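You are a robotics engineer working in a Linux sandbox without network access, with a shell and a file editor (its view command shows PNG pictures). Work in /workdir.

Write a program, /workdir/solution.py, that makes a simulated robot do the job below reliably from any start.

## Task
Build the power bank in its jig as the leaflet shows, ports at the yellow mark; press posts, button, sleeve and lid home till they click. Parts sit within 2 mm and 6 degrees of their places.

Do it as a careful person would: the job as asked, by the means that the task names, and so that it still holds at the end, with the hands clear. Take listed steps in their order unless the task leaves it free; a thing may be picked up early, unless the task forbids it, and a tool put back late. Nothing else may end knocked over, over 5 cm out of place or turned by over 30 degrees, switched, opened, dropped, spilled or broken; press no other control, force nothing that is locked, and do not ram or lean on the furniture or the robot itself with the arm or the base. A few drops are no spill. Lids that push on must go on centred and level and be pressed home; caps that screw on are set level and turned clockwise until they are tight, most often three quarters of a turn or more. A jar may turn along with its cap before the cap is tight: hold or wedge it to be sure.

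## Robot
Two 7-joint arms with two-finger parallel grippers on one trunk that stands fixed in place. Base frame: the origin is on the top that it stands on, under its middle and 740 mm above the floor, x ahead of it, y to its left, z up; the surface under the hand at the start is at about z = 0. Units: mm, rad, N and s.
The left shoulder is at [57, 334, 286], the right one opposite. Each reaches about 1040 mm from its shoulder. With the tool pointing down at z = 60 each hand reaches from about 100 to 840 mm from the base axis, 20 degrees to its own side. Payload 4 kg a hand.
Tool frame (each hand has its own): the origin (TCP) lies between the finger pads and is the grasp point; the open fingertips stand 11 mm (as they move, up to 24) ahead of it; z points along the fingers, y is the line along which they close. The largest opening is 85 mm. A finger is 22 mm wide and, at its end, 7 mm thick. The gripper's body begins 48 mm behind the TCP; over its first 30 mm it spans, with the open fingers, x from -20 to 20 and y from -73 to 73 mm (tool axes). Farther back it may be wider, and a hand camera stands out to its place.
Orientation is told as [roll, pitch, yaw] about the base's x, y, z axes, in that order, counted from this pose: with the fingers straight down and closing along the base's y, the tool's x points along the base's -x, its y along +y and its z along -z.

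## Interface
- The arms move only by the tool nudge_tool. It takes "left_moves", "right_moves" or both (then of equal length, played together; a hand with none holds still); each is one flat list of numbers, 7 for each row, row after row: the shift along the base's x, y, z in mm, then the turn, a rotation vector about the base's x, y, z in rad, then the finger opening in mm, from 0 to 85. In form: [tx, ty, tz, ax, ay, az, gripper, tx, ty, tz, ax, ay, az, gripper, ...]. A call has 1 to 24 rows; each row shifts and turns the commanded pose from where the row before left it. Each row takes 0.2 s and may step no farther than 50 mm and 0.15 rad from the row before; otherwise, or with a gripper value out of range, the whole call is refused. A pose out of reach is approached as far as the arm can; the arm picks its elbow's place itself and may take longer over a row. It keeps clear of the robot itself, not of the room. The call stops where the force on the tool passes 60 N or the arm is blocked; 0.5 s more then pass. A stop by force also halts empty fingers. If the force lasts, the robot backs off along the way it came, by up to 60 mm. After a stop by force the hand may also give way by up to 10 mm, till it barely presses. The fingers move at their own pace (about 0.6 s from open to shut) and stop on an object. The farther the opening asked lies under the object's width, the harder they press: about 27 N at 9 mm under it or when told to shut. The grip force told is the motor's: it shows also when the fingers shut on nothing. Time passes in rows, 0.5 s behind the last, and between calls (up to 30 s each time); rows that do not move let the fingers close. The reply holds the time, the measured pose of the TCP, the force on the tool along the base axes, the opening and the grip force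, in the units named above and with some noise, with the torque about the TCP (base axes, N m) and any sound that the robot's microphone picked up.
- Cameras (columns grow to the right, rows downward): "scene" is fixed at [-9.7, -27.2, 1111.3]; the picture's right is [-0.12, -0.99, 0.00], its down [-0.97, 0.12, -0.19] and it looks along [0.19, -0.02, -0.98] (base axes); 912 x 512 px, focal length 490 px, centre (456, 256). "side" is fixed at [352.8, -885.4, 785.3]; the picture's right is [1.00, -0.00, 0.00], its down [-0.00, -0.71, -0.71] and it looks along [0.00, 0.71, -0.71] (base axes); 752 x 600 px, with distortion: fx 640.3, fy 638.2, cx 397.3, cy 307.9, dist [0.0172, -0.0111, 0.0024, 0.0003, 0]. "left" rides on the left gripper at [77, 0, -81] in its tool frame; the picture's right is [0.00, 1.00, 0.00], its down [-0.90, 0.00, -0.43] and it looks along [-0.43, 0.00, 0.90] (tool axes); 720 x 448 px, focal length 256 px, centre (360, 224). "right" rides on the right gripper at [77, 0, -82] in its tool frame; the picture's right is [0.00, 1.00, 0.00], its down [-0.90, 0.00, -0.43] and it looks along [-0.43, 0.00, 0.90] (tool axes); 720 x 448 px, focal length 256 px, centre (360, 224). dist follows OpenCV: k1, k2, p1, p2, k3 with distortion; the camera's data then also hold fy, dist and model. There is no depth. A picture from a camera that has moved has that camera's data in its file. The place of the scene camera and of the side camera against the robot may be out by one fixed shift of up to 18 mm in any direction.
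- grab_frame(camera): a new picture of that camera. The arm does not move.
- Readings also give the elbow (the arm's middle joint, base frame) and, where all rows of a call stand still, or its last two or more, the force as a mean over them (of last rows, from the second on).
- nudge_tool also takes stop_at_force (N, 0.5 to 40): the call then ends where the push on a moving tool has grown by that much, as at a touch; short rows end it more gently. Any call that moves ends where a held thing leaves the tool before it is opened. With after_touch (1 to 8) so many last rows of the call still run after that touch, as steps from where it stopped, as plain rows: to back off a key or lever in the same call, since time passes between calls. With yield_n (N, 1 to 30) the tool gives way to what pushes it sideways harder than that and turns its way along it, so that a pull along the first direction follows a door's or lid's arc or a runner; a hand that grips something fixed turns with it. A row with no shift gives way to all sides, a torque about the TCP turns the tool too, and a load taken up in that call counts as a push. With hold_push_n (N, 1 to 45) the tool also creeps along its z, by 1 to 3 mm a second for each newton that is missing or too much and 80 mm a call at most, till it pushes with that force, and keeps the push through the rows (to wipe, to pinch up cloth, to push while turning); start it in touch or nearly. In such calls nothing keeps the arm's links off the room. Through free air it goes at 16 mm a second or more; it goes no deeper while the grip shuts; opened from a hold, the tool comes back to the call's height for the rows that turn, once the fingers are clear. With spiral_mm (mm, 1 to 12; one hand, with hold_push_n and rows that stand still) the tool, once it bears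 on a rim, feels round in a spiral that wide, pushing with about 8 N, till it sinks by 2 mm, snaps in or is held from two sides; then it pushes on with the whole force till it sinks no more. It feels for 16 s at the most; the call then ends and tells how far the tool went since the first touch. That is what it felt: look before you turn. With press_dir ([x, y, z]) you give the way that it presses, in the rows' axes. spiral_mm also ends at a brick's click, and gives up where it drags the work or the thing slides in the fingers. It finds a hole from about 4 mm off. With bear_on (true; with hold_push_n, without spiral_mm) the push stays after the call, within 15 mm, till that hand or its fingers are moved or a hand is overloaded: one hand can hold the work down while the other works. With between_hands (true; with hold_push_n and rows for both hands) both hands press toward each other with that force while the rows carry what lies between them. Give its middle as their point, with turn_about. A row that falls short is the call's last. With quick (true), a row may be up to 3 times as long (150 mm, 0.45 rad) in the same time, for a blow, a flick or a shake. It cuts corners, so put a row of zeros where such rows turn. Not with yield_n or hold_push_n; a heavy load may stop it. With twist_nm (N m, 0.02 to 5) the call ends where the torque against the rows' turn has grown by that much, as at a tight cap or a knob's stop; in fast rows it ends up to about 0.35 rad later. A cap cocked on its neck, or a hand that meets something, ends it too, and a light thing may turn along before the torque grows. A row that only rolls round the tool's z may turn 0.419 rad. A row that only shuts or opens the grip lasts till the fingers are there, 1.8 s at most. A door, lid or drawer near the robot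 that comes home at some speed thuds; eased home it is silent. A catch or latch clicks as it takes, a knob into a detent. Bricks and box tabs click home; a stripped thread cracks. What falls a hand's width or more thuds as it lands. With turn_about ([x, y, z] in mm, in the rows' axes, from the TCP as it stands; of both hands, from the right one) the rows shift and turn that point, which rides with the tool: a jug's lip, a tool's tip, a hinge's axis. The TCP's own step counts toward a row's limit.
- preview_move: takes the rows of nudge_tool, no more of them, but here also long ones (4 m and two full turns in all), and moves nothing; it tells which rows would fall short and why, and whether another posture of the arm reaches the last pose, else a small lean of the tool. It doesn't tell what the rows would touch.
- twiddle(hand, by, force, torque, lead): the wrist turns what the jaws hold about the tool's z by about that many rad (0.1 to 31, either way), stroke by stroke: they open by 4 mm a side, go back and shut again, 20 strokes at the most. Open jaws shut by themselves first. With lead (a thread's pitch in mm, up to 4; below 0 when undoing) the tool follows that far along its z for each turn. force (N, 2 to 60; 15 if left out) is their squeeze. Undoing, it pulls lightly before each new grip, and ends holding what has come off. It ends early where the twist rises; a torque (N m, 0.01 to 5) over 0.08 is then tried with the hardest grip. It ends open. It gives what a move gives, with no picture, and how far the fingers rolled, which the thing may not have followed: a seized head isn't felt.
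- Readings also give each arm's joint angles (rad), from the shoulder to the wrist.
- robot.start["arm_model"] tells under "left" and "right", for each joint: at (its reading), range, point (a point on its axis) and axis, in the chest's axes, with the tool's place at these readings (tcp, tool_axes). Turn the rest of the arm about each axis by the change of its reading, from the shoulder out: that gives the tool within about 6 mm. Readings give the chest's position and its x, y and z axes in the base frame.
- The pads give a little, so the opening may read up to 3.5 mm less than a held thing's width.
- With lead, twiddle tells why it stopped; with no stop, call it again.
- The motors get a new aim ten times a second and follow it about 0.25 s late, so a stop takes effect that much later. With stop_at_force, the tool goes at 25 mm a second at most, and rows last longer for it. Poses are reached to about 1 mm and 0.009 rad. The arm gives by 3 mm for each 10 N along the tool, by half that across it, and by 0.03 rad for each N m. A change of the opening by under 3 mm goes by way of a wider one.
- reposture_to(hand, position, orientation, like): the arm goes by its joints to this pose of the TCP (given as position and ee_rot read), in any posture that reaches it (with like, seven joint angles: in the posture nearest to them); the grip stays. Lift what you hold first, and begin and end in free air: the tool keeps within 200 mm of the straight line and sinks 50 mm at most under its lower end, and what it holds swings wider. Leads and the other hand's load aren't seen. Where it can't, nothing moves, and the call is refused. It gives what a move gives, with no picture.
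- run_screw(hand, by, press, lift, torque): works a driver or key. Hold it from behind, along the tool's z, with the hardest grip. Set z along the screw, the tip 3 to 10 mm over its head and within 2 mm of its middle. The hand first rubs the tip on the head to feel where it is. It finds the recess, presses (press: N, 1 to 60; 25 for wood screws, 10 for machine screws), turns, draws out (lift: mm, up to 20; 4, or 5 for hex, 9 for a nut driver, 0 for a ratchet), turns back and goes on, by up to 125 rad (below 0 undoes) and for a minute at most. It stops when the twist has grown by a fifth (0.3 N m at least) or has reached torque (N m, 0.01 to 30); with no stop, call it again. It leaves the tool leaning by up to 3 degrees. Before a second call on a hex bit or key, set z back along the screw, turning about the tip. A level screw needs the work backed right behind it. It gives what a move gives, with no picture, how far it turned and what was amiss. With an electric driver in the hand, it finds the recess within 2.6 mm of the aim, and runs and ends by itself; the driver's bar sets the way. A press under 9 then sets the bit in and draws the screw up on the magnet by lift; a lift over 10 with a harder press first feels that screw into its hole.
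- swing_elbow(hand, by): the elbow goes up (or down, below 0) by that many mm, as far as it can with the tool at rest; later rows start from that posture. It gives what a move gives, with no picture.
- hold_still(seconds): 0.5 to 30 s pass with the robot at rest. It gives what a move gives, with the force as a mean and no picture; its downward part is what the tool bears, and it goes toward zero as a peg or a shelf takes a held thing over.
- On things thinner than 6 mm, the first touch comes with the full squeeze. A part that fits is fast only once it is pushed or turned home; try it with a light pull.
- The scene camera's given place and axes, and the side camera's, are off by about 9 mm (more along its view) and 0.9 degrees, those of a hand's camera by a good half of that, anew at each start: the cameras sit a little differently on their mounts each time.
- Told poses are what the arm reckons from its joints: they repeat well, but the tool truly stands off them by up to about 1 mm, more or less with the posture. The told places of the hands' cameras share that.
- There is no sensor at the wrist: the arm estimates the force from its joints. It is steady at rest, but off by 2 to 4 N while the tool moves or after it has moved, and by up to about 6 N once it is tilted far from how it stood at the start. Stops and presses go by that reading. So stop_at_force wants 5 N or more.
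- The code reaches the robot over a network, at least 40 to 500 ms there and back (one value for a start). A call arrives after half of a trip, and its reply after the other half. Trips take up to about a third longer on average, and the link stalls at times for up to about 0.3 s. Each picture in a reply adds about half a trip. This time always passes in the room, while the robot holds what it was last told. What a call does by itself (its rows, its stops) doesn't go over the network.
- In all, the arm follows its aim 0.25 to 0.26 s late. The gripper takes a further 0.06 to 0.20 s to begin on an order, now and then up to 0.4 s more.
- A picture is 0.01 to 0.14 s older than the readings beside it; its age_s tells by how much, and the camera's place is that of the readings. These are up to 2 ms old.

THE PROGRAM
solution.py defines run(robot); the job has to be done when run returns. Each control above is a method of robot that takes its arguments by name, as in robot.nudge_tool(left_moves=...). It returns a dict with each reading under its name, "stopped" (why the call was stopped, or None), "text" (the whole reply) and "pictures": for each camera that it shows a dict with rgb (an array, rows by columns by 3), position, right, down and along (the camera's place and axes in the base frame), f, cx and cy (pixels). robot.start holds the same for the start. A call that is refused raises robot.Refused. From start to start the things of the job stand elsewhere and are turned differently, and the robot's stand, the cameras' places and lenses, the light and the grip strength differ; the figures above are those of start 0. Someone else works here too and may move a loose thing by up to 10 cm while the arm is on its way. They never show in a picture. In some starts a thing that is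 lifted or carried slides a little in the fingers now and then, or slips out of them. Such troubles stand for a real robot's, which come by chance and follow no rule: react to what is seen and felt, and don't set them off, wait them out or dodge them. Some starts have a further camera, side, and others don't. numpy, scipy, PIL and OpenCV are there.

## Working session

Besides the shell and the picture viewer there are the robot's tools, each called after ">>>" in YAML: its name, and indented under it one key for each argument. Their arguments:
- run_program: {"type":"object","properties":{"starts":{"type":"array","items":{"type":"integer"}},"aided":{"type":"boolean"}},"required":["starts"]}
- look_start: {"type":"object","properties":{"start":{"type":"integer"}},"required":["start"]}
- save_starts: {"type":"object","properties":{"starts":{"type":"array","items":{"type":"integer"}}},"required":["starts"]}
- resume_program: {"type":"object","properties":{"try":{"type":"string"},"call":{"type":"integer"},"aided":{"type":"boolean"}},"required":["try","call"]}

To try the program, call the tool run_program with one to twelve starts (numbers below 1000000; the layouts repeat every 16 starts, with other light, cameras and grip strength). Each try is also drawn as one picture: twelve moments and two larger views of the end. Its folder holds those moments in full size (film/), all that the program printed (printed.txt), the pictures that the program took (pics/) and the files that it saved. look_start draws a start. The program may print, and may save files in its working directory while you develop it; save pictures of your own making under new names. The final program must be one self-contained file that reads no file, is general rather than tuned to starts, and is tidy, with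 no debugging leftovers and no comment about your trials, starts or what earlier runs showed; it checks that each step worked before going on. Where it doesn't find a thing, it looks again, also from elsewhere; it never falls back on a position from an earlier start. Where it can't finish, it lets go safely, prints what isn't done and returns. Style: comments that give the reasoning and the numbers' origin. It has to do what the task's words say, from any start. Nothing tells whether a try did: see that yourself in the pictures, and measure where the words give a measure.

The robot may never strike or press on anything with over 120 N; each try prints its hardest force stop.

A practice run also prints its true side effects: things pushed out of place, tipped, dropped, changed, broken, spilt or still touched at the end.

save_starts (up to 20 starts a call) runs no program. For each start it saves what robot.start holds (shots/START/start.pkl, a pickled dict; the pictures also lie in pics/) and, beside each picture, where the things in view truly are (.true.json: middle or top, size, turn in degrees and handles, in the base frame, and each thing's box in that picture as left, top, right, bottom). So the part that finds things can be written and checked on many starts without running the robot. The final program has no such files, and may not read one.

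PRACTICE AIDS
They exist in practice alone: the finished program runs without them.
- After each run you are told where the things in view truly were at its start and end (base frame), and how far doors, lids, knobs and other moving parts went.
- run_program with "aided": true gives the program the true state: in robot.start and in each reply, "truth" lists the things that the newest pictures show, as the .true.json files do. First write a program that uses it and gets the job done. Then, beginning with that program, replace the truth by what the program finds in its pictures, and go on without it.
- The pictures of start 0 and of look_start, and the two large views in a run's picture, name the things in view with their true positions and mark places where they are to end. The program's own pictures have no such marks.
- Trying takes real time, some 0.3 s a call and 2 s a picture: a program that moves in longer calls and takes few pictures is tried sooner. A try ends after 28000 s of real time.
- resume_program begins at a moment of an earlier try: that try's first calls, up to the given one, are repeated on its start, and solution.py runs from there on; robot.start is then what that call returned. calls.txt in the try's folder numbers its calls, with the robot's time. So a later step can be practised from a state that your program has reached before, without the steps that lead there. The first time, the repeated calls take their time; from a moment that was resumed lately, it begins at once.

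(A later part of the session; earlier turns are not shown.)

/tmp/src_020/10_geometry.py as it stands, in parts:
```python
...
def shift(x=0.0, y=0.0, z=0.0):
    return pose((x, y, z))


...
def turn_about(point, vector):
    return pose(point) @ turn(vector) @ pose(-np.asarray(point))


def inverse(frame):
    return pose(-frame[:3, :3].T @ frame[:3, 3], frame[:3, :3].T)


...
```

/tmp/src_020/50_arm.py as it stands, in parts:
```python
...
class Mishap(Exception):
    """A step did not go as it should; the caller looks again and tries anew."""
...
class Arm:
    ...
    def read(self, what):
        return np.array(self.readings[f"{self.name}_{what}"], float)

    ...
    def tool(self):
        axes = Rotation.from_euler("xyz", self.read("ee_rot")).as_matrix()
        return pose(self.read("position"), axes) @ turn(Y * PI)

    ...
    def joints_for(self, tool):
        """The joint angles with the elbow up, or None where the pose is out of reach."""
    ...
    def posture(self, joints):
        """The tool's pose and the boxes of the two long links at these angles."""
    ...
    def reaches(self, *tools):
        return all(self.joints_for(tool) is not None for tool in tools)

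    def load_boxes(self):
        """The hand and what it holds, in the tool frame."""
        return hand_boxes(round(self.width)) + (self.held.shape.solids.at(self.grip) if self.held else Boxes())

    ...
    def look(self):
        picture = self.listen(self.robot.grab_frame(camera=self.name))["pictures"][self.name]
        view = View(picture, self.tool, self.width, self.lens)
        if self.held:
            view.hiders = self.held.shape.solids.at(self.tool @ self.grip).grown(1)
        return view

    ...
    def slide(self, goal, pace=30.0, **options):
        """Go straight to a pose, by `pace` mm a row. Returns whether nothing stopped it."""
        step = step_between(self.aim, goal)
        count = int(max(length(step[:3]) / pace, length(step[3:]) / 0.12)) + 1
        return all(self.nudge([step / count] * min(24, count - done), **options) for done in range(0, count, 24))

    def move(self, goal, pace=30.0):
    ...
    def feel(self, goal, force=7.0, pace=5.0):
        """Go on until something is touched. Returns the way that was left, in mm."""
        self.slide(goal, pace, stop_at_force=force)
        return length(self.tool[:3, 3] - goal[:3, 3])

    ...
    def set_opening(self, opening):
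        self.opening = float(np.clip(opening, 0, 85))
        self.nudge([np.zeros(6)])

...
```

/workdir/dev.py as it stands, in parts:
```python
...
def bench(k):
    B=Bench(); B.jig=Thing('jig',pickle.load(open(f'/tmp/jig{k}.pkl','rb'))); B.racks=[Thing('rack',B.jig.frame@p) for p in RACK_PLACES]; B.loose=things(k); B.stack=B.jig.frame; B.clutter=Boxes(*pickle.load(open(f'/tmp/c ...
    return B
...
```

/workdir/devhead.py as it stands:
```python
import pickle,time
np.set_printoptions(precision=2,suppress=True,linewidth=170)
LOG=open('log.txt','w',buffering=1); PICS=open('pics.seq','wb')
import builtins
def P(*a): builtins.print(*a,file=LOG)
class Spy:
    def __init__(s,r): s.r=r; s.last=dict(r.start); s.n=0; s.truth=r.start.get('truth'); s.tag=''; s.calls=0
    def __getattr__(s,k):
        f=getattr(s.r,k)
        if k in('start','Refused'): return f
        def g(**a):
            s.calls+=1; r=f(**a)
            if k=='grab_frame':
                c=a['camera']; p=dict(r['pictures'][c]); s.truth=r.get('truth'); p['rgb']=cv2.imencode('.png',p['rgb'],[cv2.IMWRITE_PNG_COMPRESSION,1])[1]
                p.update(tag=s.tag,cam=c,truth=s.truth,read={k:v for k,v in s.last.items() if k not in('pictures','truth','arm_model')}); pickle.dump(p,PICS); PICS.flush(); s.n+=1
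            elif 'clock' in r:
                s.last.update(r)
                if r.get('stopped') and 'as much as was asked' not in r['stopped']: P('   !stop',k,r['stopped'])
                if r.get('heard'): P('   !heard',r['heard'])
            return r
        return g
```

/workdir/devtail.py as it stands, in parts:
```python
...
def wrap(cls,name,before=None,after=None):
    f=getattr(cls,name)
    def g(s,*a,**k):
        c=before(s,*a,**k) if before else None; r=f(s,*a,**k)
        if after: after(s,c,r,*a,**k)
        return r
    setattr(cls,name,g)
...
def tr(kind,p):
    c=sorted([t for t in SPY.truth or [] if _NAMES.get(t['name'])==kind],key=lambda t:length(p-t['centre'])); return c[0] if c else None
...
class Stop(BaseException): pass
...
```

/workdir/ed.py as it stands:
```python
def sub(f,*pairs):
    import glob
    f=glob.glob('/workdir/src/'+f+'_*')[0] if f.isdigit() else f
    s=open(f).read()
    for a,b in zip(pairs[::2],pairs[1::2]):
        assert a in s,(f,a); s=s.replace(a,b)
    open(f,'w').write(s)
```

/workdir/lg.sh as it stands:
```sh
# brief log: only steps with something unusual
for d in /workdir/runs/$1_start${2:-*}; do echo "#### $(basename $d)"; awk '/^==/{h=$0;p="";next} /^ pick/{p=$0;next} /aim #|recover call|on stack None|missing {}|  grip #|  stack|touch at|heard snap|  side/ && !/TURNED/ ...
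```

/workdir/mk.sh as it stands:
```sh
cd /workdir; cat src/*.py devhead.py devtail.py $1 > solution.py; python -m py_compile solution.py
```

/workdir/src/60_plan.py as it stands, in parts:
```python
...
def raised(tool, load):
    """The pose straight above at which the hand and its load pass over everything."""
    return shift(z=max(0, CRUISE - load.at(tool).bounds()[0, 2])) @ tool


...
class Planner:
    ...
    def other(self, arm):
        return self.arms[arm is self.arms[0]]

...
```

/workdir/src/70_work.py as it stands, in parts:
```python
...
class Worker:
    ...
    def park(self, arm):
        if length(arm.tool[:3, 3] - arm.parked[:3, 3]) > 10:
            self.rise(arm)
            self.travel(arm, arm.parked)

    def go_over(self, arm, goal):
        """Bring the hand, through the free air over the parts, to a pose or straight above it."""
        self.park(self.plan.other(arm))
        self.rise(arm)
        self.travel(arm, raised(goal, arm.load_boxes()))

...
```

```bash
cd /workdir; cat runs/024_start52/log.txt
```

```text
start [0. 0. 0.] [-0.3  2.3  0.9] (array([380.,  -1.,  27.]), [22.0, 32.0], 0)
fast [-0.8  0.4 11.2] [ 1.2  1.  -2. ] (array([380.,  -1.,  27.]), [22.0, 32.0], 0)
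  shaken [-1.1  0.  11.5] [ 0.5  0.6 -0.9] (array([380.,  -1.,  27.]), [22.0, 32.0], 0)
  in [-0.5  0.3  0.1] [1.3 1.1 1.1] (array([380.,  -1.,  27.]), [22.0, 32.0], 0)
zig [-0.6  0.2 11.4] [ 1.5  1.6 -0.4] (array([380.,  -1.,  27.]), [22.0, 32.0], 0)
  shaken [-0.9  0.6 11.1] [ 1.5  1.6 -0.6] (array([380.,  -1.,  27.]), [22.0, 32.0], 0)
  in [ 0.5 -0.2 -0.8] [ 1.1  2.7 -2.5] (array([380.,  -1.,  27.]), [22.0, 32.0], 0)
slow [-0.7  0.2 12.3] [ 1.8  3.2 -1.9] (array([380.,  -1.,  27.]), [22.0, 32.0], 0)
  shaken [ 0.1  0.  12.4] [ 2.2  1.9 -1. ] (array([380.,  -1.,  27.]), [22.0, 32.0], 0)
  in [ 0.5 -0.7  0.1] [0.5 0.2 1.3] (array([381.,  -1.,  27.]), [22.0, 32.0], 0)
fast [-0.3  1.3 10.7] [ 1.9  1.2 -0.2] (array([381.,  -1.,  27.]), [22.0, 32.0], 0)
  shaken [-0.5  0.3 11.7] [ 0.7  1.1 -2.1] (array([381.,  -1.,  27.]), [22.0, 32.0], 0)
  in [-0.1 -0.8 -8.4] [-1.   5.5 19.9] (array([380.,  -1.,  27.]), [22.0, 32.0], 0)
zig [-0.7  0.9 -8.1] [ 1.5  1.4 -1.6] (array([380.,   0.,  27.]), [22.0, 32.0], 0)
  shaken [-0.2  1.2 -8.1] [ 3.   0.3 -1. ] (array([380.,   0.,  27.]), [22.0, 32.0], 0)
  in [ 0.  -0.2 -8.4] [-1.   2.9 18.1] (array([380.,   0.,  27.]), [22.0, 32.0], 0)
fast [-0.8  0.9 12. ] [ 0.7  2.  -2.3] (array([380.,   0.,  27.]), [22.0, 32.0], 0)
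  shaken [-0.8  0.6 11.9] [ 0.9  1.2 -0.5] (array([380.,   0.,  27.]), [22.0, 32.0], 0)
  in [-0.3 -0.8 -8.6] [-2.1  3.5 21.1] (array([380.,   0.,  27.]), [22.0, 32.0], 0)
4 [-1.   1.7  3.9] [ 1.9  1.2 -0.4] (array([380.,   0.,  27.]), [22.0, 32.0], 0)
8 [-1.   1.3  8.7] [ 2.8  1.1 -1.7] (array([380.,   0.,  27.]), [22.0, 32.0], 0)
12 [-0.3  0.3 13. ] [ 1.5  0.4 -1.8] (array([380.,   0.,  27.]), [22.0, 32.0], 0)
16 [-0.8  0.8 16.7] [ 2.7  1.8 -2.3] (array([380.,   0.,  27.]), [22.0, 32.0], 0)
22 [-0.7  1.  22.7] [-0.2  2.  -2.4] (array([380.,   0.,  27.]), [22.0, 32.0], 0)
30 [-0.6  0.8 30.7] [ 2.1 -0.4 -0.4] (array([380.,   0.,  27.]), [22.0, 32.0], 0)
end t=521 real=120 cpu=1
```

```bash
cd /workdir && cat > e1.py <<'E'
from ed import sub
sub('70','''        if above[2, 3] > arm.aim[2, 3] + 3:
            arm.move(above)
''','''        if arm.held and above[2, 3] > arm.aim[2, 3] + 13:
            arm.move(shift(z=13) @ arm.aim, pace=2)  # drawn out fast, a part can take its neighbour along
        if above[2, 3] > arm.aim[2, 3] + 3:
            arm.move(above)
''')
E
python e1.py; cat > drops2.py <<'E'
MAXREC=40; DROP={}
def _plan(s,st):
    if 'rng' not in DROP: DROP['rng']=np.random.default_rng(int(abs(sum(SPY.r.start['left_position'])*1000+SPY.r.start['pictures']['left']['f']*977)))
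    r=DROP['rng']; DROP['at']=str(r.choice(['lift','carry','carry','carry','stack'])) if r.random()<{'cell':.25,'post':.4,'button':.9,'board':.8}.get(st.kind,.5) else ''; DROP['m']=0
wrap(Builder,'do_step',_plan)
def _let(a,what):
    DROP['at']=''; P('  DROP',what,a.tool[:3,3].astype(int),'call',SPY.calls+2); a.set_opening(a.width+8); a.set_opening(0); raise Mishap('slipped out')
def _thr(s,a,st,place):
    r=DROP['rng']; goal=raised(shift(z=st.entry-st.seat)@s.bench.stack@place@inverse(a.grip),a.load_boxes())
    if DROP['at']=='lift':
        a.slide(shift(z=-r.uniform(0,70))@a.aim,stop_at_force=7); _let(a,'lift')
    if DROP['at'] in('carry','stack'):
        s.park(s.plan.other(a)); q=a.read('joint angles'); mid=a.posture(q+(r.uniform(.1,.95) if DROP['at']=='carry' else r.uniform(.96,1))*(a.joints_for(goal)-q))[0]
        if a.reaches(mid): s.go_over(a,mid)
        _let(a,DROP['at'])
wrap(Builder,'thread',_thr)
def _cap(s,*a):
    DROP['m']+=1
    if DROP['m']>5: raise Stop()
wrap(Builder,'recover',_cap)
E
sh mk.sh drops2.py; sed -i 's/aim #|/aim #|slipped out|heard thud|/' lg.sh
```

```text
(no output)
```

>>> run_program:
  starts: [64,65,69,70,72,73,74,79]
  aided: true

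```text
start 64: the program ran to its end; ended at 667 s after 334 calls; force stops 0; side effects: bank post is still touched; picture: runs/025_start64/film.png
truly, at the start (base frame, mm): case foot middle [151.0, 155.0, 10.0], turned -177.0 degrees; minus rail middle [307.0, 122.0, 17.0], turned -90.0 degrees; deep cell spacer middle [373.0, 122.0, 18.0], turned -90.0 degrees; shallow cell spacer middle [583.0, 218.0, 6.0], turned -103.0 degrees; plus rail middle [241.0, -322.0, 17.0], turned -90.0 degrees; charging board middle [212.0, -357.0, 14.0], turned 88.0 degrees; round cell middle [168.0, 248.0, 9.0], turned 90.0 degrees; round cell middle [447.0, 81.0, 42.0], turned -7.0 degrees; round cell middle [170.0, 111.0, 34.0], turned -153.0 degrees; round cell middle [375.0, -405.0, 42.0], turned 142.0 degrees; round cell middle [397.0, -547.0, 34.0], turned 110.0 degrees; round cell middle [409.0, -169.0, 42.0], turned -97.0 degrees; brass post middle [415.0, 252.0, 53.0], turned -90.0 degrees; brass post middle [415.0, -452.0, 53.0], turned -90.0 degrees; push button middle [181.0, -101.0, 5.0], turned 18.0 degrees; case sleeve middle [526.0, -412.0, 49.0], turned 7.0 degrees
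truly, at the end (base frame, mm): case foot middle [346.0, -136.0, 31.0], turned -76.0 degrees; minus rail middle [307.0, 122.0, 17.0], turned -90.0 degrees; deep cell spacer middle [374.0, 122.0, 18.0], turned -89.0 degrees; shallow cell spacer middle [583.0, 218.0, 6.0], turned -103.0 degrees; plus rail middle [241.0, -322.0, 17.0], turned -90.0 degrees; charging board middle [212.0, -357.0, 14.0], turned 88.0 degrees; round cell middle [168.0, 248.0, 9.0], turned 90.0 degrees; round cell middle [447.0, 81.0, 42.0], turned -7.0 degrees; round cell middle [170.0, 111.0, 34.0], turned -153.0 degrees; round cell middle [375.0, -405.0, 42.0], turned 142.0 degrees; round cell middle [397.0, -547.0, 34.0], turned 110.0 degrees; round cell middle [445.0, -190.0, 17.0], turned -121.0 degrees; brass post middle [329.0, -63.0, 69.0], turned -154.0 degrees; brass post middle [330.0, -172.0, 66.0], turned 123.0 degrees; push button middle [181.0, -101.0, 5.0], turned 18.0 degrees; case sleeve middle [526.0, -412.0, 49.0], turned 7.0 degrees

start 65: the program ran to its end; ended at 2299 s after 1201 calls; force stops 0; side effects: none; picture: runs/025_start65/film.png
truly, at the start (base frame, mm): case foot middle [244.0, 241.0, 12.0], turned 10.0 degrees; minus rail middle [357.0, 222.0, 17.0], turned -90.0 degrees; deep cell spacer middle [423.0, 222.0, 18.0], turned -90.0 degrees; shallow cell spacer middle [482.0, 228.0, 14.0], turned 89.0 degrees; plus rail middle [291.0, -222.0, 17.0], turned -90.0 degrees; charging board middle [249.0, -426.0, 6.0], turned -176.0 degrees; round cell middle [259.0, 112.0, 42.0], turned 124.0 degrees; round cell middle [322.0, 425.0, 9.0], turned 179.0 degrees; round cell middle [305.0, 131.0, 42.0], turned -81.0 degrees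; round cell middle [393.0, -415.0, 34.0], turned 152.0 degrees; round cell middle [607.0, -335.0, 34.0], turned -157.0 degrees; round cell middle [455.0, -96.0, 42.0], turned 171.0 degrees; brass post middle [465.0, 352.0, 53.0], turned -90.0 degrees; brass post middle [465.0, -352.0, 53.0], turned -90.0 degrees; push button middle [219.0, 97.0, 5.0], turned 147.0 degrees; case sleeve middle [402.0, -280.0, 52.0], turned -11.0 degrees
truly, at the end (base frame, mm): case foot middle [381.0, 0.0, 27.0], turned 90.0 degrees; minus rail middle [381.0, 0.0, 34.0], turned -90.0 degrees; deep cell spacer middle [381.0, -1.0, 46.0], turned 90.0 degrees; shallow cell spacer middle [381.0, -1.0, 97.0], turned 90.0 degrees; plus rail middle [381.0, 1.0, 106.0], turned -90.0 degrees; charging board middle [381.0, 0.0, 114.0], turned -90.0 degrees; round cell middle [381.0, -34.0, 70.0], turned 79.0 degrees; round cell middle [381.0, -56.0, 70.0], turned -12.0 degrees; round cell middle [381.0, -12.0, 70.0], turned -126.0 degrees; round cell middle [381.0, 54.0, 70.0], turned -103.0 degrees; round cell middle [381.0, 10.0, 70.0], turned -67.0 degrees; round cell middle [382.0, 32.0, 70.0], turned -129.0 degrees; brass post middle [381.0, -73.0, 69.0], turned -11.0 degrees; brass post middle [381.0, 73.0, 69.0], turned 12.0 degrees; push button middle [380.0, -48.0, 117.0], turned -177.0 degrees; case sleeve middle [381.0, 0.0, 72.0], turned -90.0 degrees

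start 69: the program ran to its end; ended at 1658 s after 923 calls; force stops 0; side effects: bank cell is still touched; picture: runs/025_start69/film.png
truly, at the start (base frame, mm): case foot middle [195.0, 15.0, 5.0], turned 85.0 degrees; minus rail middle [357.0, 222.0, 17.0], turned -90.0 degrees; deep cell spacer middle [212.0, 235.0, 10.0], turned -106.0 degrees; shallow cell spacer middle [465.0, 141.0, 14.0], turned -89.0 degrees; plus rail middle [291.0, -222.0, 17.0], turned -90.0 degrees; charging board middle [254.0, -276.0, 14.0], turned -97.0 degrees; round cell middle [210.0, 362.0, 9.0], turned 80.0 degrees; round cell middle [628.0, 293.0, 34.0], turned -62.0 degrees; round cell middle [515.0, 290.0, 42.0], turned 82.0 degrees; round cell middle [452.0, -177.0, 42.0], turned 29.0 degrees; round cell middle [171.0, -292.0, 34.0], turned 55.0 degrees; round cell middle [405.0, -193.0, 42.0], turned 5.0 degrees; brass post middle [465.0, 352.0, 53.0], turned -90.0 degrees; brass post middle [465.0, -352.0, 53.0], turned -90.0 degrees; push button middle [290.0, 18.0, 13.0], turned -122.0 degrees; case sleeve middle [546.0, -310.0, 50.0], turned 61.0 degrees
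truly, at the end (base frame, mm): case foot middle [381.0, 1.0, 27.0], turned 90.0 degrees; minus rail middle [381.0, 1.0, 34.0], turned -90.0 degrees; deep cell spacer middle [383.0, -41.0, 47.0], turned -90.0 degrees; shallow cell spacer middle [465.0, 141.0, 14.0], turned -89.0 degrees; plus rail middle [291.0, -222.0, 17.0], turned -90.0 degrees; charging board middle [254.0, -276.0, 14.0], turned -97.0 degrees; round cell middle [210.0, 362.0, 9.0], turned 80.0 degrees; round cell middle [628.0, 293.0, 34.0], turned -62.0 degrees; round cell middle [382.0, 57.0, 70.0], turned -8.0 degrees; round cell middle [381.0, 33.0, 168.0], turned 88.0 degrees; round cell middle [171.0, -292.0, 34.0], turned 55.0 degrees; round cell middle [514.0, 79.0, 17.0], turned -68.0 degrees; brass post middle [381.0, 74.0, 69.0], turned -180.0 degrees; brass post middle [381.0, -72.0, 69.0], turned -3.0 degrees; push button middle [290.0, 18.0, 13.0], turned -122.0 degrees; case sleeve middle [547.0, -310.0, 50.0], turned 61.0 degrees

start 70: the program ran to its end; ended at 969 s after 424 calls; force stops 0; side effects: none; picture: runs/025_start70/film.png
truly, at the start (base frame, mm): case foot middle [206.0, 202.0, 10.0], turned -1.0 degrees; minus rail middle [357.0, 222.0, 17.0], turned -90.0 degrees; deep cell spacer middle [423.0, 222.0, 18.0], turned -90.0 degrees; shallow cell spacer middle [548.0, 321.0, 11.0], turned 66.0 degrees; plus rail middle [291.0, -222.0, 17.0], turned -90.0 degrees; charging board middle [481.0, -430.0, 6.0], turned 160.0 degrees; round cell middle [191.0, 281.0, 34.0], turned -92.0 degrees; round cell middle [211.0, 66.0, 34.0], turned -155.0 degrees; round cell middle [293.0, 424.0, 9.0], turned 178.0 degrees; round cell middle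 [159.0, -269.0, 9.0], turned 70.0 degrees; round cell middle [221.0, -314.0, 9.0], turned -91.0 degrees; round cell middle [486.0, -300.0, 42.0], turned 40.0 degrees; brass post middle [465.0, 352.0, 53.0], turned -90.0 degrees; brass post middle [465.0, -352.0, 53.0], turned -90.0 degrees; push button middle [474.0, 105.0, 13.0], turned 31.0 degrees; case sleeve middle [301.0, -37.0, 52.0], turned -85.0 degrees
truly, at the end (base frame, mm): case foot middle [359.0, -49.0, 31.0], turned -100.0 degrees; minus rail middle [358.0, 227.0, 17.0], turned -89.0 degrees; deep cell spacer middle [423.0, 222.0, 18.0], turned -90.0 degrees; shallow cell spacer middle [548.0, 321.0, 11.0], turned 66.0 degrees; plus rail middle [291.0, -222.0, 17.0], turned -90.0 degrees; charging board middle [481.0, -430.0, 6.0], turned 160.0 degrees; round cell middle [191.0, 281.0, 34.0], turned -92.0 degrees; round cell middle [211.0, 66.0, 34.0], turned -155.0 degrees; round cell middle [293.0, 424.0, 9.0], turned 178.0 degrees; round cell middle [159.0, -269.0, 9.0], turned 70.0 degrees; round cell middle [221.0, -314.0, 9.0], turned -91.0 degrees; round cell middle [486.0, -300.0, 42.0], turned 40.0 degrees; brass post middle [371.0, 25.0, 69.0], turned 170.0 degrees; brass post middle [452.0, -200.0, 19.0], turned 143.0 degrees; push button middle [474.0, 105.0, 13.0], turned 31.0 degrees; case sleeve middle [301.0, -37.0, 52.0], turned -85.0 degrees

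start 72: the program ran to its end; ended at 556 s after 238 calls; force stops 0; side effects: none; picture: runs/025_start72/film.png
truly, at the start (base frame, mm): case foot middle [208.0, 236.0, 10.0], turned 0.0 degrees; minus rail middle [357.0, 222.0, 17.0], turned -90.0 degrees; deep cell spacer middle [243.0, 8.0, 14.0], turned -90.0 degrees; shallow cell spacer middle [588.0, 323.0, 6.0], turned -102.0 degrees; plus rail middle [291.0, -222.0, 17.0], turned -90.0 degrees; charging board middle [315.0, -61.0, 14.0], turned -91.0 degrees; round cell middle [471.0, 259.0, 42.0], turned 118.0 degrees; round cell middle [299.0, 188.0, 42.0], turned 30.0 degrees; round cell middle [461.0, 63.0, 42.0], turned 51.0 degrees; round cell middle [424.0, -154.0, 42.0], turned -69.0 degrees; round cell middle [401.0, -232.0, 42.0], turned -103.0 degrees; round cell middle [138.0, -250.0, 34.0], turned -153.0 degrees; brass post middle [465.0, 352.0, 53.0], turned -90.0 degrees; brass post middle [465.0, -352.0, 53.0], turned -90.0 degrees; push button middle [568.0, -244.0, 5.0], turned -53.0 degrees; case sleeve middle [489.0, -222.0, 52.0], turned -90.0 degrees
truly, at the end (base frame, mm): case foot middle [380.0, 0.0, 27.0], turned 90.0 degrees; minus rail middle [427.0, 99.0, 18.0], turned -77.0 degrees; deep cell spacer middle [243.0, 8.0, 14.0], turned -90.0 degrees; shallow cell spacer middle [588.0, 323.0, 6.0], turned -102.0 degrees; plus rail middle [291.0, -222.0, 17.0], turned -90.0 degrees; charging board middle [315.0, -61.0, 14.0], turned -91.0 degrees; round cell middle [471.0, 259.0, 42.0], turned 118.0 degrees; round cell middle [299.0, 188.0, 42.0], turned 30.0 degrees; round cell middle [461.0, 63.0, 42.0], turned 51.0 degrees; round cell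 middle [424.0, -154.0, 42.0], turned -69.0 degrees; round cell middle [401.0, -232.0, 42.0], turned -103.0 degrees; round cell middle [138.0, -250.0, 34.0], turned -153.0 degrees; brass post middle [381.0, 73.0, 69.0], turned 180.0 degrees; brass post middle [380.0, -73.0, 69.0], turned 0.0 degrees; push button middle [568.0, -244.0, 5.0], turned -53.0 degrees; case sleeve middle [489.0, -222.0, 52.0], turned -90.0 degrees

start 73: the program ran to its end; ended at 846 s after 311 calls; force stops 0; side effects: none; picture: runs/025_start73/film.png
truly, at the start (base frame, mm): case foot middle [638.0, 319.0, 5.0], turned -66.0 degrees; minus rail middle [357.0, 222.0, 17.0], turned -90.0 degrees; deep cell spacer middle [466.0, 57.0, 18.0], turned 85.0 degrees; shallow cell spacer middle [177.0, 207.0, 6.0], turned 94.0 degrees; plus rail middle [291.0, -222.0, 17.0], turned -90.0 degrees; charging board middle [234.0, -24.0, 12.0], turned -126.0 degrees; round cell middle [496.0, 301.0, 42.0], turned -114.0 degrees; round cell middle [299.0, 152.0, 42.0], turned -135.0 degrees; round cell middle [306.0, 432.0, 10.0], turned -178.0 degrees; round cell middle [589.0, -331.0, 34.0], turned 125.0 degrees; round cell middle [385.0, -445.0, 34.0], turned -13.0 degrees; round cell middle [209.0, -154.0, 34.0], turned -149.0 degrees; brass post middle [465.0, 352.0, 53.0], turned -90.0 degrees; brass post middle [465.0, -352.0, 53.0], turned -90.0 degrees; push button middle [488.0, -104.0, 13.0], turned -178.0 degrees; case sleeve middle [489.0, -222.0, 52.0], turned -90.0 degrees
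truly, at the end (base frame, mm): case foot middle [444.0, 20.0, 22.0], turned -92.0 degrees; minus rail middle [357.0, 222.0, 17.0], turned -90.0 degrees; deep cell spacer middle [468.0, 57.0, 18.0], turned 87.0 degrees; shallow cell spacer middle [177.0, 207.0, 6.0], turned 94.0 degrees; plus rail middle [291.0, -222.0, 17.0], turned -90.0 degrees; charging board middle [234.0, -24.0, 12.0], turned -126.0 degrees; round cell middle [496.0, 301.0, 42.0], turned -114.0 degrees; round cell middle [299.0, 152.0, 42.0], turned -135.0 degrees; round cell middle [306.0, 432.0, 10.0], turned -178.0 degrees; round cell middle [589.0, -331.0, 34.0], turned 125.0 degrees; round cell middle [385.0, -445.0, 34.0], turned -13.0 degrees; round cell middle [209.0, -154.0, 34.0], turned -149.0 degrees; brass post middle [465.0, 352.0, 53.0], turned -90.0 degrees; brass post middle [465.0, -352.0, 53.0], turned -90.0 degrees; push button middle [488.0, -104.0, 13.0], turned -178.0 degrees; case sleeve middle [489.0, -222.0, 52.0], turned -90.0 degrees

start 74: the program ran to its end; ended at 2015 s after 1053 calls; force stops 0; side effects: none; picture: runs/025_start74/film.png
truly, at the start (base frame, mm): case foot middle [141.0, 60.0, 5.0], turned 85.0 degrees; minus rail middle [307.0, 122.0, 17.0], turned -90.0 degrees; deep cell spacer middle [373.0, 122.0, 18.0], turned -90.0 degrees; shallow cell spacer middle [520.0, 170.0, 11.0], turned -8.0 degrees; plus rail middle [241.0, -322.0, 17.0], turned -90.0 degrees; charging board middle [392.0, -503.0, 6.0], turned 177.0 degrees; round cell middle [155.0, 209.0, 34.0], turned -104.0 degrees; round cell middle [461.0, 330.0, 34.0], turned -87.0 degrees; round cell middle [583.0, 233.0, 34.0], turned 30.0 degrees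; round cell middle [118.0, -176.0, 34.0], turned -121.0 degrees; round cell middle [391.0, -198.0, 42.0], turned -176.0 degrees; round cell middle [321.0, -232.0, 42.0], turned 99.0 degrees; brass post middle [415.0, 252.0, 53.0], turned -90.0 degrees; brass post middle [415.0, -452.0, 53.0], turned -90.0 degrees; push button middle [267.0, -55.0, 13.0], turned 81.0 degrees; case sleeve middle [439.0, -322.0, 52.0], turned -90.0 degrees
truly, at the end (base frame, mm): case foot middle [331.0, -100.0, 27.0], turned 90.0 degrees; minus rail middle [331.0, -101.0, 34.0], turned 90.0 degrees; deep cell spacer middle [331.0, -100.0, 46.0], turned -90.0 degrees; shallow cell spacer middle [331.0, -100.0, 97.0], turned -90.0 degrees; plus rail middle [331.0, -100.0, 106.0], turned -90.0 degrees; charging board middle [330.0, -100.0, 114.0], turned -90.0 degrees; round cell middle [331.0, -132.0, 70.0], turned 31.0 degrees; round cell middle [332.0, -67.0, 70.0], turned -169.0 degrees; round cell middle [332.0, -89.0, 70.0], turned -45.0 degrees; round cell middle [331.0, -155.0, 70.0], turned -118.0 degrees; round cell middle [332.0, -45.0, 70.0], turned -116.0 degrees; round cell middle [331.0, -111.0, 70.0], turned 174.0 degrees; brass post middle [331.0, -173.0, 69.0], turned -165.0 degrees; brass post middle [331.0, -27.0, 69.0], turned 16.0 degrees; push button middle [338.0, -243.0, 13.0], turned 89.0 degrees; case sleeve middle [439.0, -322.0, 52.0], turned -90.0 degrees

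start 79: the program ran to its end; ended at 2494 s after 1254 calls; force stops 0; side effects: bank sleeve is still touched; picture: runs/025_start79/film.png
truly, at the start (base frame, mm): case foot middle [251.0, 76.0, 13.0], turned 33.0 degrees; minus rail middle [357.0, 222.0, 17.0], turned -90.0 degrees; deep cell spacer middle [423.0, 222.0, 18.0], turned -90.0 degrees; shallow cell spacer middle [489.0, 222.0, 14.0], turned -90.0 degrees; plus rail middle [291.0, -222.0, 17.0], turned -90.0 degrees; charging board middle [401.0, -232.0, 18.0], turned 37.0 degrees; round cell middle [221.0, 278.0, 34.0], turned 52.0 degrees; round cell middle [242.0, 339.0, 34.0], turned -38.0 degrees; round cell middle [353.0, 422.0, 9.0], turned 2.0 degrees; round cell middle [195.0, -398.0, 34.0], turned 142.0 degrees; round cell middle [233.0, -190.0, 34.0], turned 101.0 degrees; round cell middle [624.0, -348.0, 34.0], turned -168.0 degrees; brass post middle [465.0, 352.0, 53.0], turned -90.0 degrees; brass post middle [465.0, -352.0, 53.0], turned -90.0 degrees; push button middle [549.0, 309.0, 5.0], turned -121.0 degrees; case sleeve middle [244.0, -71.0, 51.0], turned -148.0 degrees
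truly, at the end (base frame, mm): case foot middle [370.0, -1.0, 42.0], turned 89.0 degrees; minus rail middle [362.0, 0.0, 39.0], turned -90.0 degrees; deep cell spacer middle [349.0, 0.0, 36.0], turned -90.0 degrees; shallow cell spacer middle [297.0, 0.0, 21.0], turned -92.0 degrees; plus rail middle [341.0, -93.0, 34.0], turned -5.0 degrees; charging board middle [187.0, 46.0, 6.0], turned -84.0 degrees; round cell middle [325.0, 32.0, 29.0], turned 66.0 degrees; round cell middle [324.0, 11.0, 29.0], turned 86.0 degrees; round cell middle [324.0, -11.0, 28.0], turned -102.0 degrees; round cell middle [323.0, -33.0, 28.0], turned 86.0 degrees; round cell middle [326.0, 55.0, 29.0], turned 92.0 degrees; round cell middle [322.0, -55.0, 28.0], turned -37.0 degrees; brass post middle [331.0, 73.0, 31.0], turned 0.0 degrees; brass post middle [329.0, -73.0, 30.0], turned -180.0 degrees; push button middle [190.0, -49.0, 5.0], turned 83.0 degrees; case sleeve middle [381.0, -1.0, 180.0], turned 90.0 degrees
```

```bash
cd /workdir; for d in runs/025_*; do echo "$(basename $d) steps=$(grep -c '^==' $d/log.txt) drops=$(grep -c DROP $d/log.txt) $(tail -n 3 $d/log.txt | cut -c1-70| tr '\n' '|')"; done
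```

```text
025_start64 steps=3 drops=3 >> post: the post does not click|STOPPED|end t=666 real=1161 cpu=79|
025_start65 steps=17 drops=6   touch at 89.9 (aim 64.5) |>> The power bank is built.|end t=2298 real=3454 cpu=195|
025_start69 steps=7 drops=4 >> cell: the cell does not go in|STOPPED|end t=1656 real=2701 cpu=167|
025_start70 steps=3 drops=2 >> post: the post is not where it was seen|STOPPED|end t=968 real=1670 cpu=166|
025_start72 steps=4 drops=1 >> minus rail: no hand can get at the minus rail|STOPPED|end t=555 real=1118 cpu=224|
025_start73 steps=1 drops=1 >> foot: the foot lay where no grasp had room, and was pushed aside|STOPPED|end t=846 real=1615 cpu=456|
025_start74 steps=15 drops=7 >> button: the fingers did not close properly on the button|STOPPED|end t=2015 real=3125 cpu=269|
025_start79 steps=16 drops=11 >> sleeve: what is in the jig does not look as it was built|STOPPED|end t=2493 real=3764 cpu=463|
```

```bash
cd /workdir && for s in 64 70 72 73; do sh lg.sh 025 $s | cut -c1-135 | head -42; done
```

```text
#### 025_start64
survey 17 of 17 [ 330.01 -100.25   22.01] pics 26 []
== foot 0  t=118 call=56 pic=26
 pick right [150 154  10] c6.3 g2.5 o14 q0.78
  DROP carry [285 -17 166] call 75
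  found foot [298   8  26] [-0.04 -0.02  1.  ] q0.83 truth 298 9 z-4-13 y-128 t3
== post -73  t=266 call=120 pic=43
 pick right [ 414 -451   52] c2.0 g0.0 o14 q0.70
  DROP carry [380 -90 219] call 138
  found post [380 -90  51] [ 0. -0.  1.] q0.76 truth 380 -90 z-14-75 y-29 t0
== post 73  t=368 call=185 pic=58
 pick right [380 -90  51] c2.0 g0.0 o14 q0.76
  DROP carry [ 339 -160  219] call 204
  found post [ 389 -114   21] [-0.   -0.98  0.21] q0.72 truth 390 -114 z-15-12 y-63 t102
 pick right [ 389 -114   21] c2.9 g1.1 o14 q0.72
 handover [336 119 215] [-0.6   0.72 -0.35] call 231
>> post: the post does not click
>> post: the post does not sit in the fingers as it should
>> post: the post does not sit in the fingers as it should
 SET DOWN call 266
 pick left [415 180  51] c1.7 g0.0 o14 q0.60
>> post: the post is not where it was seen
  found post [452 173  11] [-0. -1.  0.] q0.74 truth 452 174 z-16--4 y-105 t90
 pick left [452 173  11] c2.9 g1.1 o14 q0.74
 handover [326 169 226] [-0.18 -0.71 -0.68] call 301
>> post: the post does not click
STOPPED
end t=666 real=1161 cpu=79
#### 025_start70
  search 44s, effort 0, missing {'cell': 1}
survey 17 of 17 [380.4   -1.45  22.  ] pics 52 []
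== foot 0  t=295 call=112 pic=52
 pick right [206 200   9] c4.7 g0.8 o14 q0.88
  DROP carry [338  87 161] call 131
  found foot [314  85  67] [-0.64 -0.17  0.75] q0.73 truth 314 87 z-14-104 y63 t41
 pick left [314  85  67] c3.7 g0.0 o14 q0.73
  GRIP #62 [0.2 -0.5 -2.5|-2 1 -1] q0.72 w29.9  [ 0.5  0.2 -0.8]
 SET DOWN call 160
 pick left [170 -20   4] c2.9 g0.0 o14 q0.72
  PRESS call 243
== post 73  t=669 call=282 pic=89
 pick right [ 464 -352   52] c2.0 g0.0 o14 q0.68
  DROP stack [384 -79 219] call 301
  found post [ 412 -120   20] [-0.   -0.98  0.2 ] q0.69 truth 413 -119 z-16-13 y35 t102
 pick right [ 412 -120   20] c11.0 g3.5 o5 q0.69
 handover [235 124 232] [-0.14  0.66 -0.74] call 328
>> post: the post does not click
 handover [330 181 240] [-0. -1.  0.] call 363
>> post: what is in the jig does not look as it was built
>> post: what is in the jig does not look as it was built
>> post: what is in the jig does not look as it was built
 SET DOWN call 415
 pick right [ 485 -180   51] c2.1 g0.0 o14 q0.32
>> post: the post is not where it was seen
STOPPED
end t=968 real=1670 cpu=166
#### 025_start72
survey 17 of 17 [380.63   0.4   21.99] pics 26 []
== foot 0  t=120 call=56 pic=26
 pick right [208 236   9] c5.2 g1.0 o14 q0.80
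  PRESS call 93
== minus rail 0  t=304 call=163 pic=50
 pick left [357 222  17] c3.7 g0.0 o14 q0.80
  DROP carry [384 147 161] call 182
  side minus rail [  0 -46] up -0.7 TURNED
  found minus rail [427  99  17] [ 0.   -0.69 -0.72] q0.77 truth 427 99 z-14-6 y-77 t136
>> minus rail: no hand can get at the minus rail
  side minus rail [  0 -25] up -1.0 TURNED
  found minus rail [427  99  18] [ 0.   -0.59 -0.81] q0.65 truth 427 99 z-14-6 y-77 t136
>> minus rail: no hand can get at the minus rail
  side minus rail [  0 -57] up -0.7 TURNED
  found minus rail [427  99  18] [ 0.   -0.7  -0.71] q0.74 truth 427 99 z-14-6 y-77 t136
>> minus rail: no hand can get at the minus rail
  side minus rail [  0 -52] up -0.7 TURNED
  found minus rail [427  99  17] [-0.   -0.7  -0.71] q0.75 truth 427 99 z-14-6 y-77 t136
>> minus rail: no hand can get at the minus rail
  side minus rail [  0 -61] up -0.7 TURNED
  found minus rail [427  99  17] [ 0.   -0.7  -0.72] q0.75 truth 427 99 z-14-6 y-77 t136
>> minus rail: no hand can get at the minus rail
STOPPED
end t=555 real=1118 cpu=224
#### 025_start73
survey 17 of 17 [379.15  -0.09  22.  ] pics 26 []
== foot 0  t=120 call=56 pic=26
 pick left [637 318   4] c3.0 g0.0 o14 q0.65
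  DROP carry [418  19 159] call 76
  search 42s, effort 1, missing {'foot': 1}
  found foot [ 453 -253   21] [ 0.01 -0.    1.  ] q0.44 truth 444 20 z-16-15 y-92 t120
survey 17 of 17 [379.15  -0.09  22.  ] pics 60 [('foot', [453, -253, 21], 0.44)]
>> foot: no hand can get at the foot
  found foot [ 452 -252   22] [ 0.01 -0.15  0.99] q0.58 truth 444 20 z-16-15 y-92 t120
>> foot: no hand can get at the foot
  found foot [ 452 -252   22] [ 0.01 -0.17  0.99] q0.56 truth 444 20 z-16-15 y-92 t120
>> foot: no hand can get at the foot
  side foot [   0 -273] up -1.0 TURNED
  found foot [ 290 -224    9] [ 0.01 -0.14 -0.99] q0.50 truth 444 20 z-16-15 y-92 t120
 pick right [ 290 -224    9] c8.6 g6.5 o14 q0.50
  side foot [107  -3] up 1.0 TURNED
>> foot: no hand can get at the foot
  search 55s, effort 1, missing {'foot': 1}
  search 44s, effort 0, missing {'foot': 1}
  side foot [181   0] up -0.1 TURNED
  found foot [ 507 -222   46] [-0.04  1.   -0.08] q0.39 truth 444 20 z-16-15 y-92 t120
survey 17 of 17 [379.15  -0.09  22.  ] pics 134 [('foot', [507, -222, 46], 0.39)]
  SHOVE [ 507 -222   46] right [-0.48 -0.   -0.88] [ 0 49  0] 1s call 306
>> foot: the foot lay where no grasp had room, and was pushed aside
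STOPPED
end t=846 real=1615 cpu=456
```

```bash
cd /workdir && for s in 69 74 79; do sh lg.sh 025 $s | grep -v "^ pick\|^ handover" | cut -c1-125 | head -60; done; for s in 64 70; do grep -B6 -A3 "does not click" runs/025_start$s/log.txt | cut -c1-100 | head -10; done
```

```text
#### 025_start69
  side board [280  52   0 280   0 280  55 280] up 1.0 TURNED
survey 17 of 17 [379.79   0.3   22.  ] pics 26 []
== foot 0  t=121 call=56 pic=26
  DROP lift [194  14 159] call 74
  found foot [194  15   5] [0. 0. 1.] q0.79 truth 195 15 z-22--12 y85 t0
== post 73  t=332 call=159 pic=50
  DROP lift [ 464 -351  203] call 178
  found post [ 464 -352   52] [-0. -0.  1.] q0.71 truth 465 -352 z-14-75 y-92 t0
== deep spacer 0  t=499 call=259 pic=74
  DROP carry [364  40 164] call 279
  found deep spacer [296  91  17] [0. 0. 1.] q0.48 truth 292 48 z-14-6 y-96 t180
  side deep spacer [  0 -52] up -1.0 TURNED
  side deep spacer [13  0] up 1.0 TURNED
  side deep spacer [  0 -82] up -1.0 TURNED
== cell -55  t=752 call=367 pic=101
  DROP carry [391  26 198] call 385
  found cell [513  78  16] [0.   1.   0.01] q0.71 truth 514 79 z-18-8 y-68 t90
== cell -33  t=875 call=432 pic=116
  MISS at 33.6 (aim 28.5) truth 381 34 z43-110 y104 t0
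  MISS at 33.6 (aim 28.5) truth 380 34 z42-110 y104 t0
  MISS at 33.4 (aim 28.5) truth 380 35 z43-110 y103 t0
  MISS at 33.4 (aim 28.5) truth 380 33 z42-110 y104 t0
  MISS at 33.3 (aim 28.5) truth 381 33 z43-110 y104 t1
  MISS at 33.2 (aim 28.5) truth 379 34 z43-110 y104 t1
  MISS at 33.3 (aim 28.5) truth 380 36 z43-110 y104 t1
>> cell: the cell does not go in
  MISS at 33.3 (aim 28.5) truth 380 34 z43-110 y104 t0
  MISS at 33.2 (aim 28.5) truth 381 35 z43-110 y104 t0
  MISS at 33.0 (aim 28.5) truth 381 35 z43-110 y104 t1
  MISS at 33.1 (aim 28.5) truth 381 33 z43-110 y104 t0
  MISS at 33.2 (aim 28.5) truth 382 34 z43-110 y104 t0
  MISS at 33.1 (aim 28.5) truth 380 35 z43-110 y104 t0
  MISS at 33.4 (aim 28.5) truth 381 37 z43-110 y104 t1
>> cell: the cell does not go in
  MISS at 33.7 (aim 28.5) truth 381 34 z43-110 y104 t0
  MISS at 33.2 (aim 28.5) truth 381 35 z43-110 y104 t0
  MISS at 33.3 (aim 28.5) truth 381 35 z43-110 y104 t0
  MISS at 33.4 (aim 28.5) truth 381 33 z43-110 y104 t1
  MISS at 33.3 (aim 28.5) truth 382 35 z43-110 y103 t1
  MISS at 33.4 (aim 28.5) truth 380 34 z43-110 y104 t1
  MISS at 33.9 (aim 28.5) truth 381 37 z43-110 y103 t1
>> cell: the cell does not go in
 SET DOWN call 670
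  MISS at 34.2 (aim 28.5) truth 381 34 z41-108 y89 t0
  MISS at 34.0 (aim 28.5) truth 381 34 z42-109 y89 t0
  MISS at 33.9 (aim 28.5) truth 382 36 z43-110 y89 t0
  MISS at 33.9 (aim 28.5) truth 382 34 z43-110 y89 t0
  MISS at 34.3 (aim 28.5) truth 383 34 z43-110 y89 t0
  MISS at 34.1 (aim 28.5) truth 380 34 z42-109 y89 t0
  MISS at 34.1 (aim 28.5) truth 381 37 z43-110 y89 t0
>> cell: the cell does not go in
  MISS at 34.0 (aim 28.5) truth 382 34 z41-108 y88 t0
  MISS at 33.7 (aim 28.5) truth 382 35 z42-109 y88 t0
  MISS at 33.8 (aim 28.5) truth 382 35 z43-110 y88 t0
  MISS at 34.0 (aim 28.5) truth 381 33 z42-110 y88 t0
  MISS at 33.8 (aim 28.5) truth 382 34 z43-110 y88 t0
  MISS at 34.0 (aim 28.5) truth 380 35 z42-110 y88 t1
  MISS at 34.0 (aim 28.5) truth 381 37 z42-110 y88 t0
>> cell: the cell does not go in
#### 025_start74
survey 17 of 17 [329.36 -99.97  22.  ] pics 26 []
== minus rail 0  t=280 call=156 pic=49
  DROP carry [336 -66 160] call 174
  side minus rail [   0 -125] up -1.0 TURNED
  found minus rail [375 -28  23] [ 0.13 -0.22 -0.97] q0.93 truth 376 -28 z-14-17 y-75 t165
>> minus rail: the minus rail is not where it was seen
  side minus rail [   0 -120] up -1.0 TURNED
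  found minus rail [ 404 -106   10] [ 0. -0. -1.] q0.94 truth 405 -106 z-14--9 y-80 t180
  sweep right [351 119 240]
== deep spacer 0  t=517 call=274 pic=77
  DROP lift [373 121 146] call 292
  found deep spacer [373 122  17] [ 0. -0.  1.] q0.81 truth 373 123 z-14-6 y-91 t0
== cell 33  t=844 call=476 pic=122
  DROP carry [ 191 -138  200] call 494
  found cell [ 167 -116    9] [-0.   -1.    0.02] q0.69 truth 168 -116 z-26-0 y-137 t90
== cell 55  t=984 call=538 pic=137
  feel: left 5.4 [ 183.1 -133.4   30.5] [0.  1.3 0.9]
>> cell: the fingers met something on their way to the cell
  found cell [ 167 -116    9] [-0.   -1.    0.01] q0.66 truth 168 -116 z-26-0 y-137 t90
  DROP lift [317 125 241] call 598
  found cell [388 154  17] [-0.    1.    0.02] q0.66 truth 388 155 z-17-7 y-63 t90
== shallow spacer 0  t=1261 call=660 pic=167
   !stop nudge_tool stopped in row 7 (left hand): the held thing left the tool; the commanded pose is now the measured one
>> shallow spacer: the left hand did not get there (stopped in row 7 (left hand): the held thing left the tool; the commanded
  found shallow spacer [522 169  11] [0.06 0.01 1.  ] q0.70 truth 522 169 z-22-0 y-8 t4
  DROP carry [418 -14 164] call 706
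  found shallow spacer [418 -16  13] [-0.  0.  1.] q0.87 truth 419 -16 z-14--2 y-60 t0
  GRIP #184 [-0.1 -0.4 3.7|0 3 0] q0.78 w24.0  [-0.5 -0.7 -0.3]
== board 0  t=1448 call=791 pic=200
  DROP carry [ 372 -118  163] call 809
  side board [284 -17   0 284   0 284 -19 284] up 0.7 TURNED
  found board [ 377 -145   21] [-0.   -0.69  0.73] q0.59 truth 378 -145 z-14-12 y-90 t44
  GRIP #210 [0.5 -0.3 0.1|2 41 -6] q0.73 w57.6  [-0.6 -0.1  0.6]
== button 48  t=1575 call=854 pic=217
  DROP lift [262 -53 141] call 872
  found button [282 -29  11] [0. 0. 1.] q0.69 truth 283 -30 z-16--2 y148 t90
  SHOVE [282 -29  11] left [ 0.25  0.   -0.97] [ 0 49  0] 1s call 885
>> button: the button lay where no grasp had room, and was pushed aside
  found button [280  13  11] [0. 0. 1.] q0.75 truth 282 13 z-16--2 y-180 t90
  GRIP #233 [0.1 -0.3 2.8|0 0 0] q0.33 w10.4  [-2.  -0.9  4.2]
  PRESS call 941
>> button: the button does not go home
  found button [ 333 -139  116] [-0.83  0.31  0.47] q0.51 truth 333 -140 z86-100 y89 t90
  GRIP #244 [0.2 0.4 3.2|0 0 0] q0.44 w10.4 searched [-2.5  0.6  1.9]
 SET DOWN call 976
  GRIP #247 [0.2 -0.0 3.4|0 0 0] q0.42 w10.4  [-3.8  0.1  4.5]
  found button [ 336 -242   11] [ 0. -0.  1.] q0.63 truth 337 -243 z-15--2 y98 t90
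>> button: the fingers did not close properly on the button
  found button [ 336 -244   12] [0. 0. 1.] q0.69 truth 338 -245 z-15--3 y93 t90
>> button: the fingers did not close properly on the button
STOPPED
end t=2015 real=3125 cpu=269
#### 025_start79
survey 17 of 17 [380.06  -0.71  22.  ] pics 26 []
== foot 0  t=111 call=56 pic=26
  DROP stack [379   0 158] call 74
  on stack (array([379.8 ,  -1.06,  26.78]), np.float64(0.8131696421409516))
  PRESS call 86
== minus rail 0  t=307 call=158 pic=48
  DROP carry [369 197 161] call 177
  found minus rail [371 197  17] [0. 0. 1.] q0.89 truth 372 197 z-7--2 y-88 t0
  PRESS call 223
== cell -55  t=500 call=267 pic=75
  DROP lift [ 622 -348  175] call 286
  search 31s, effort 1, missing {'cell': 1}
== cell -33  t=630 call=332 pic=90
  DROP carry [326 189 200] call 350
  found cell [354 238  17] [-0.    1.    0.02] q0.69 truth 354 239 z-16-7 y-23 t90
== cell -11  t=751 call=392 pic=105
  DROP carry [ 355 -226  200] call 411
  on stack (array([384.71,  17.96,  82.41]), np.float64(0.5107489872560431))
  PRESS call 423
>> cell: the cell does not go home
  search 41s, effort 1, missing {'cell': 1}
== cell 11  t=989 call=493 pic=129
== cell 33  t=1087 call=542 pic=140
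  found cell [ 575 -375   15] [ 0.    0.97 -0.23] q0.70 truth 574 -375 z-26-16 y123 t75
  found cell [ 387 -267   27] [ 0.   -0.94  0.35] q0.69 truth 390 -267 z-17-27 y-110 t110
  side board [272  49   0 272   0 272  50 272] up 1.0 TURNED
survey 8 of 8 [380.06  -0.71  22.  ] pics 166 []
  side cell [33  0] up -0.3 TURNED
  side cell [  0 -29] up -0.2 TURNED
 SET DOWN call 629
  DROP carry [ 279 -111  244] call 673
  found cell [ 203 -143    9] [-0.   -1.    0.01] q0.63 truth 203 -143 z-25-0 y-41 t90
== cell 55  t=1528 call=736 pic=197
  GRIP #199 [0.4 1.7 6.1|-15 5 0] q0.65 w66.8 searched [-3.7  1.3  5.3]
 SET DOWN call 751
  DROP carry [340  17 214] call 796
  found cell [285  37  17] [-0. -1.  0.] q0.67 truth 286 37 z-15-5 y-137 t90
== shallow spacer 0  t=1787 call=856 pic=223
  DROP lift [488 221 146] call 875
  found shallow spacer [488 221  13] [ 0. -0.  1.] q0.83 truth 489 222 z-14--2 y-89 t0
== plus rail 0  t=1896 call=928 pic=240
  PRESS call 968
== board 0  t=1951 call=974 pic=250
  DROP lift [ 378 -246  153] call 993
  side board [402  60   0 402   0 402  52 402] up 1.0 TURNED
  found board [ 398 -232   18] [-0.04 -0.06  1.  ] q0.61 truth 399 -232 z-14-7 y37 t4
>> board: the board is not where it was seen
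  found board [ 453 -179   14] [0. 0. 1.] q0.65 truth 453 -178 z-14--1 y37 t0
== button 48  t=2130 call=1058 pic=274
  DROP carry [517 146 160] call 1077
  found button [517 146  13] [0. 0. 1.] q0.84 truth 518 147 z-14--3 y-171 t0
== sleeve 0  t=2217 call=1118 pic=289
  DROP stack [375  -2 218] call 1137
   !heard pop
  found sleeve [243   0  20] [ 0.   -0.99 -0.14] q0.51 truth 244 0 z-22-21 y-90 t99
  SHOVE [243   0  20] left [ 0.  0. -1.] [ 0 49  0] 5s call 1149
>> sleeve: the sleeve lay where no grasp had room, and was pushed aside
  found sleeve [239  41  20] [-0.   -0.99 -0.13] q0.60 truth 240 41 z-22-20 y-90 t98
  GRIP #304 [-1.0 -0.9 4.5|29 14 -7] q0.59 w2.4 searched [-1.2 -0.1  2.3]
  stack [0.3 -0.7 0.5|0 0 2] q0.74
  grip #76 [0.0 0.0 0.0|0 0 0] q0.60 w8.2  [  0.3  -0.7 -93.8]
  stack [0.4 -0.2 0.4|0 0 2] q0.74
  touch at 1.6 (aim -23.0) truth 330 -173 z18-107 y-160 t180
  touch at 0.7 (aim -23.0) truth 330 -173 z18-107 y-160 t180
  touch at -3.3 (aim -23.0) truth 330 -173 z18-107 y-160 t180
>> post: the post does not click
  recover call 262 pic 77 [([330, -183, 104], 8.2)]
>> post: the post does not sit in the fingers as it should
  recover call 265 pic 78 [([330, -183, 219], 8.2)]
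  stack [-0.2 -0.3 -0.0|0 0 -6] q0.87
  grip #107 [0.0 0.0 0.0|0 0 0] q0.62 w8.1  [  0.1  -0.1 -93. ]
  stack [-0.2 -0.3 -0.0|0 0 -6] q0.87
  touch at 1.3 (aim -23.0) truth 380 -74 z19-108 y107 t180
  touch at 1.2 (aim -23.0) truth 380 -74 z19-108 y107 t180
  touch at 0.6 (aim -23.0) truth 380 -74 z19-108 y107 t180
>> post: the post does not click
  recover call 360 pic 108 [([380, -78, 107], 8.1)]
  grip #108 [0.1 -0.0 1.4|0 -1 0] q0.30 w8.1 searched [ 2.7 -0.2  3.4]
 handover [330 181 240] [-0. -1.  0.] call 363
```

```bash
cd /workdir && cat > x1.py <<'E'
def main(B):
    a=min(B.arms,key=lambda a:a.tool[2,3]); a.opening=0.; home=a.tool; base=np.array([380.,-74,28])
    def rep(t):
        a.look(); f=tr('foot',np.zeros(3)); p=tr('post',base); P(t,(a.tool-home)[:3,3],a.read('wrist_force'),f and (np.round(f['centre'],1).tolist(),f['tilt']),p and (np.round(p['centre'],1).tolist(),p['tilt'])); return f and f['centre'][2]>28
    rep('start')
    for lean in (0,0,.05,-.05,.09,-.09,.05,0):   # + is about +x: the top goes toward -y, away from the foot's middle
        T=turn_about(base,X*lean)@home
        if lean: a.move(T)
        a.move(shift(z=13)@T,pace=2)
        if rep(('lean',lean)):
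            b=base+13*Z
            for r in (-.06,-.12,-.2):
                a.move(turn_about(b,X*r)@shift(z=13)@T)
                if not rep(('   rock',r)): break
        a.move(shift(z=13)@home); a.feel(shift(z=-10)@home,7,2); a.feel(shift(z=-20)@home,14,2.5); rep('     in')
E
sh mk.sh x1.py
```

```text
(no output)
```

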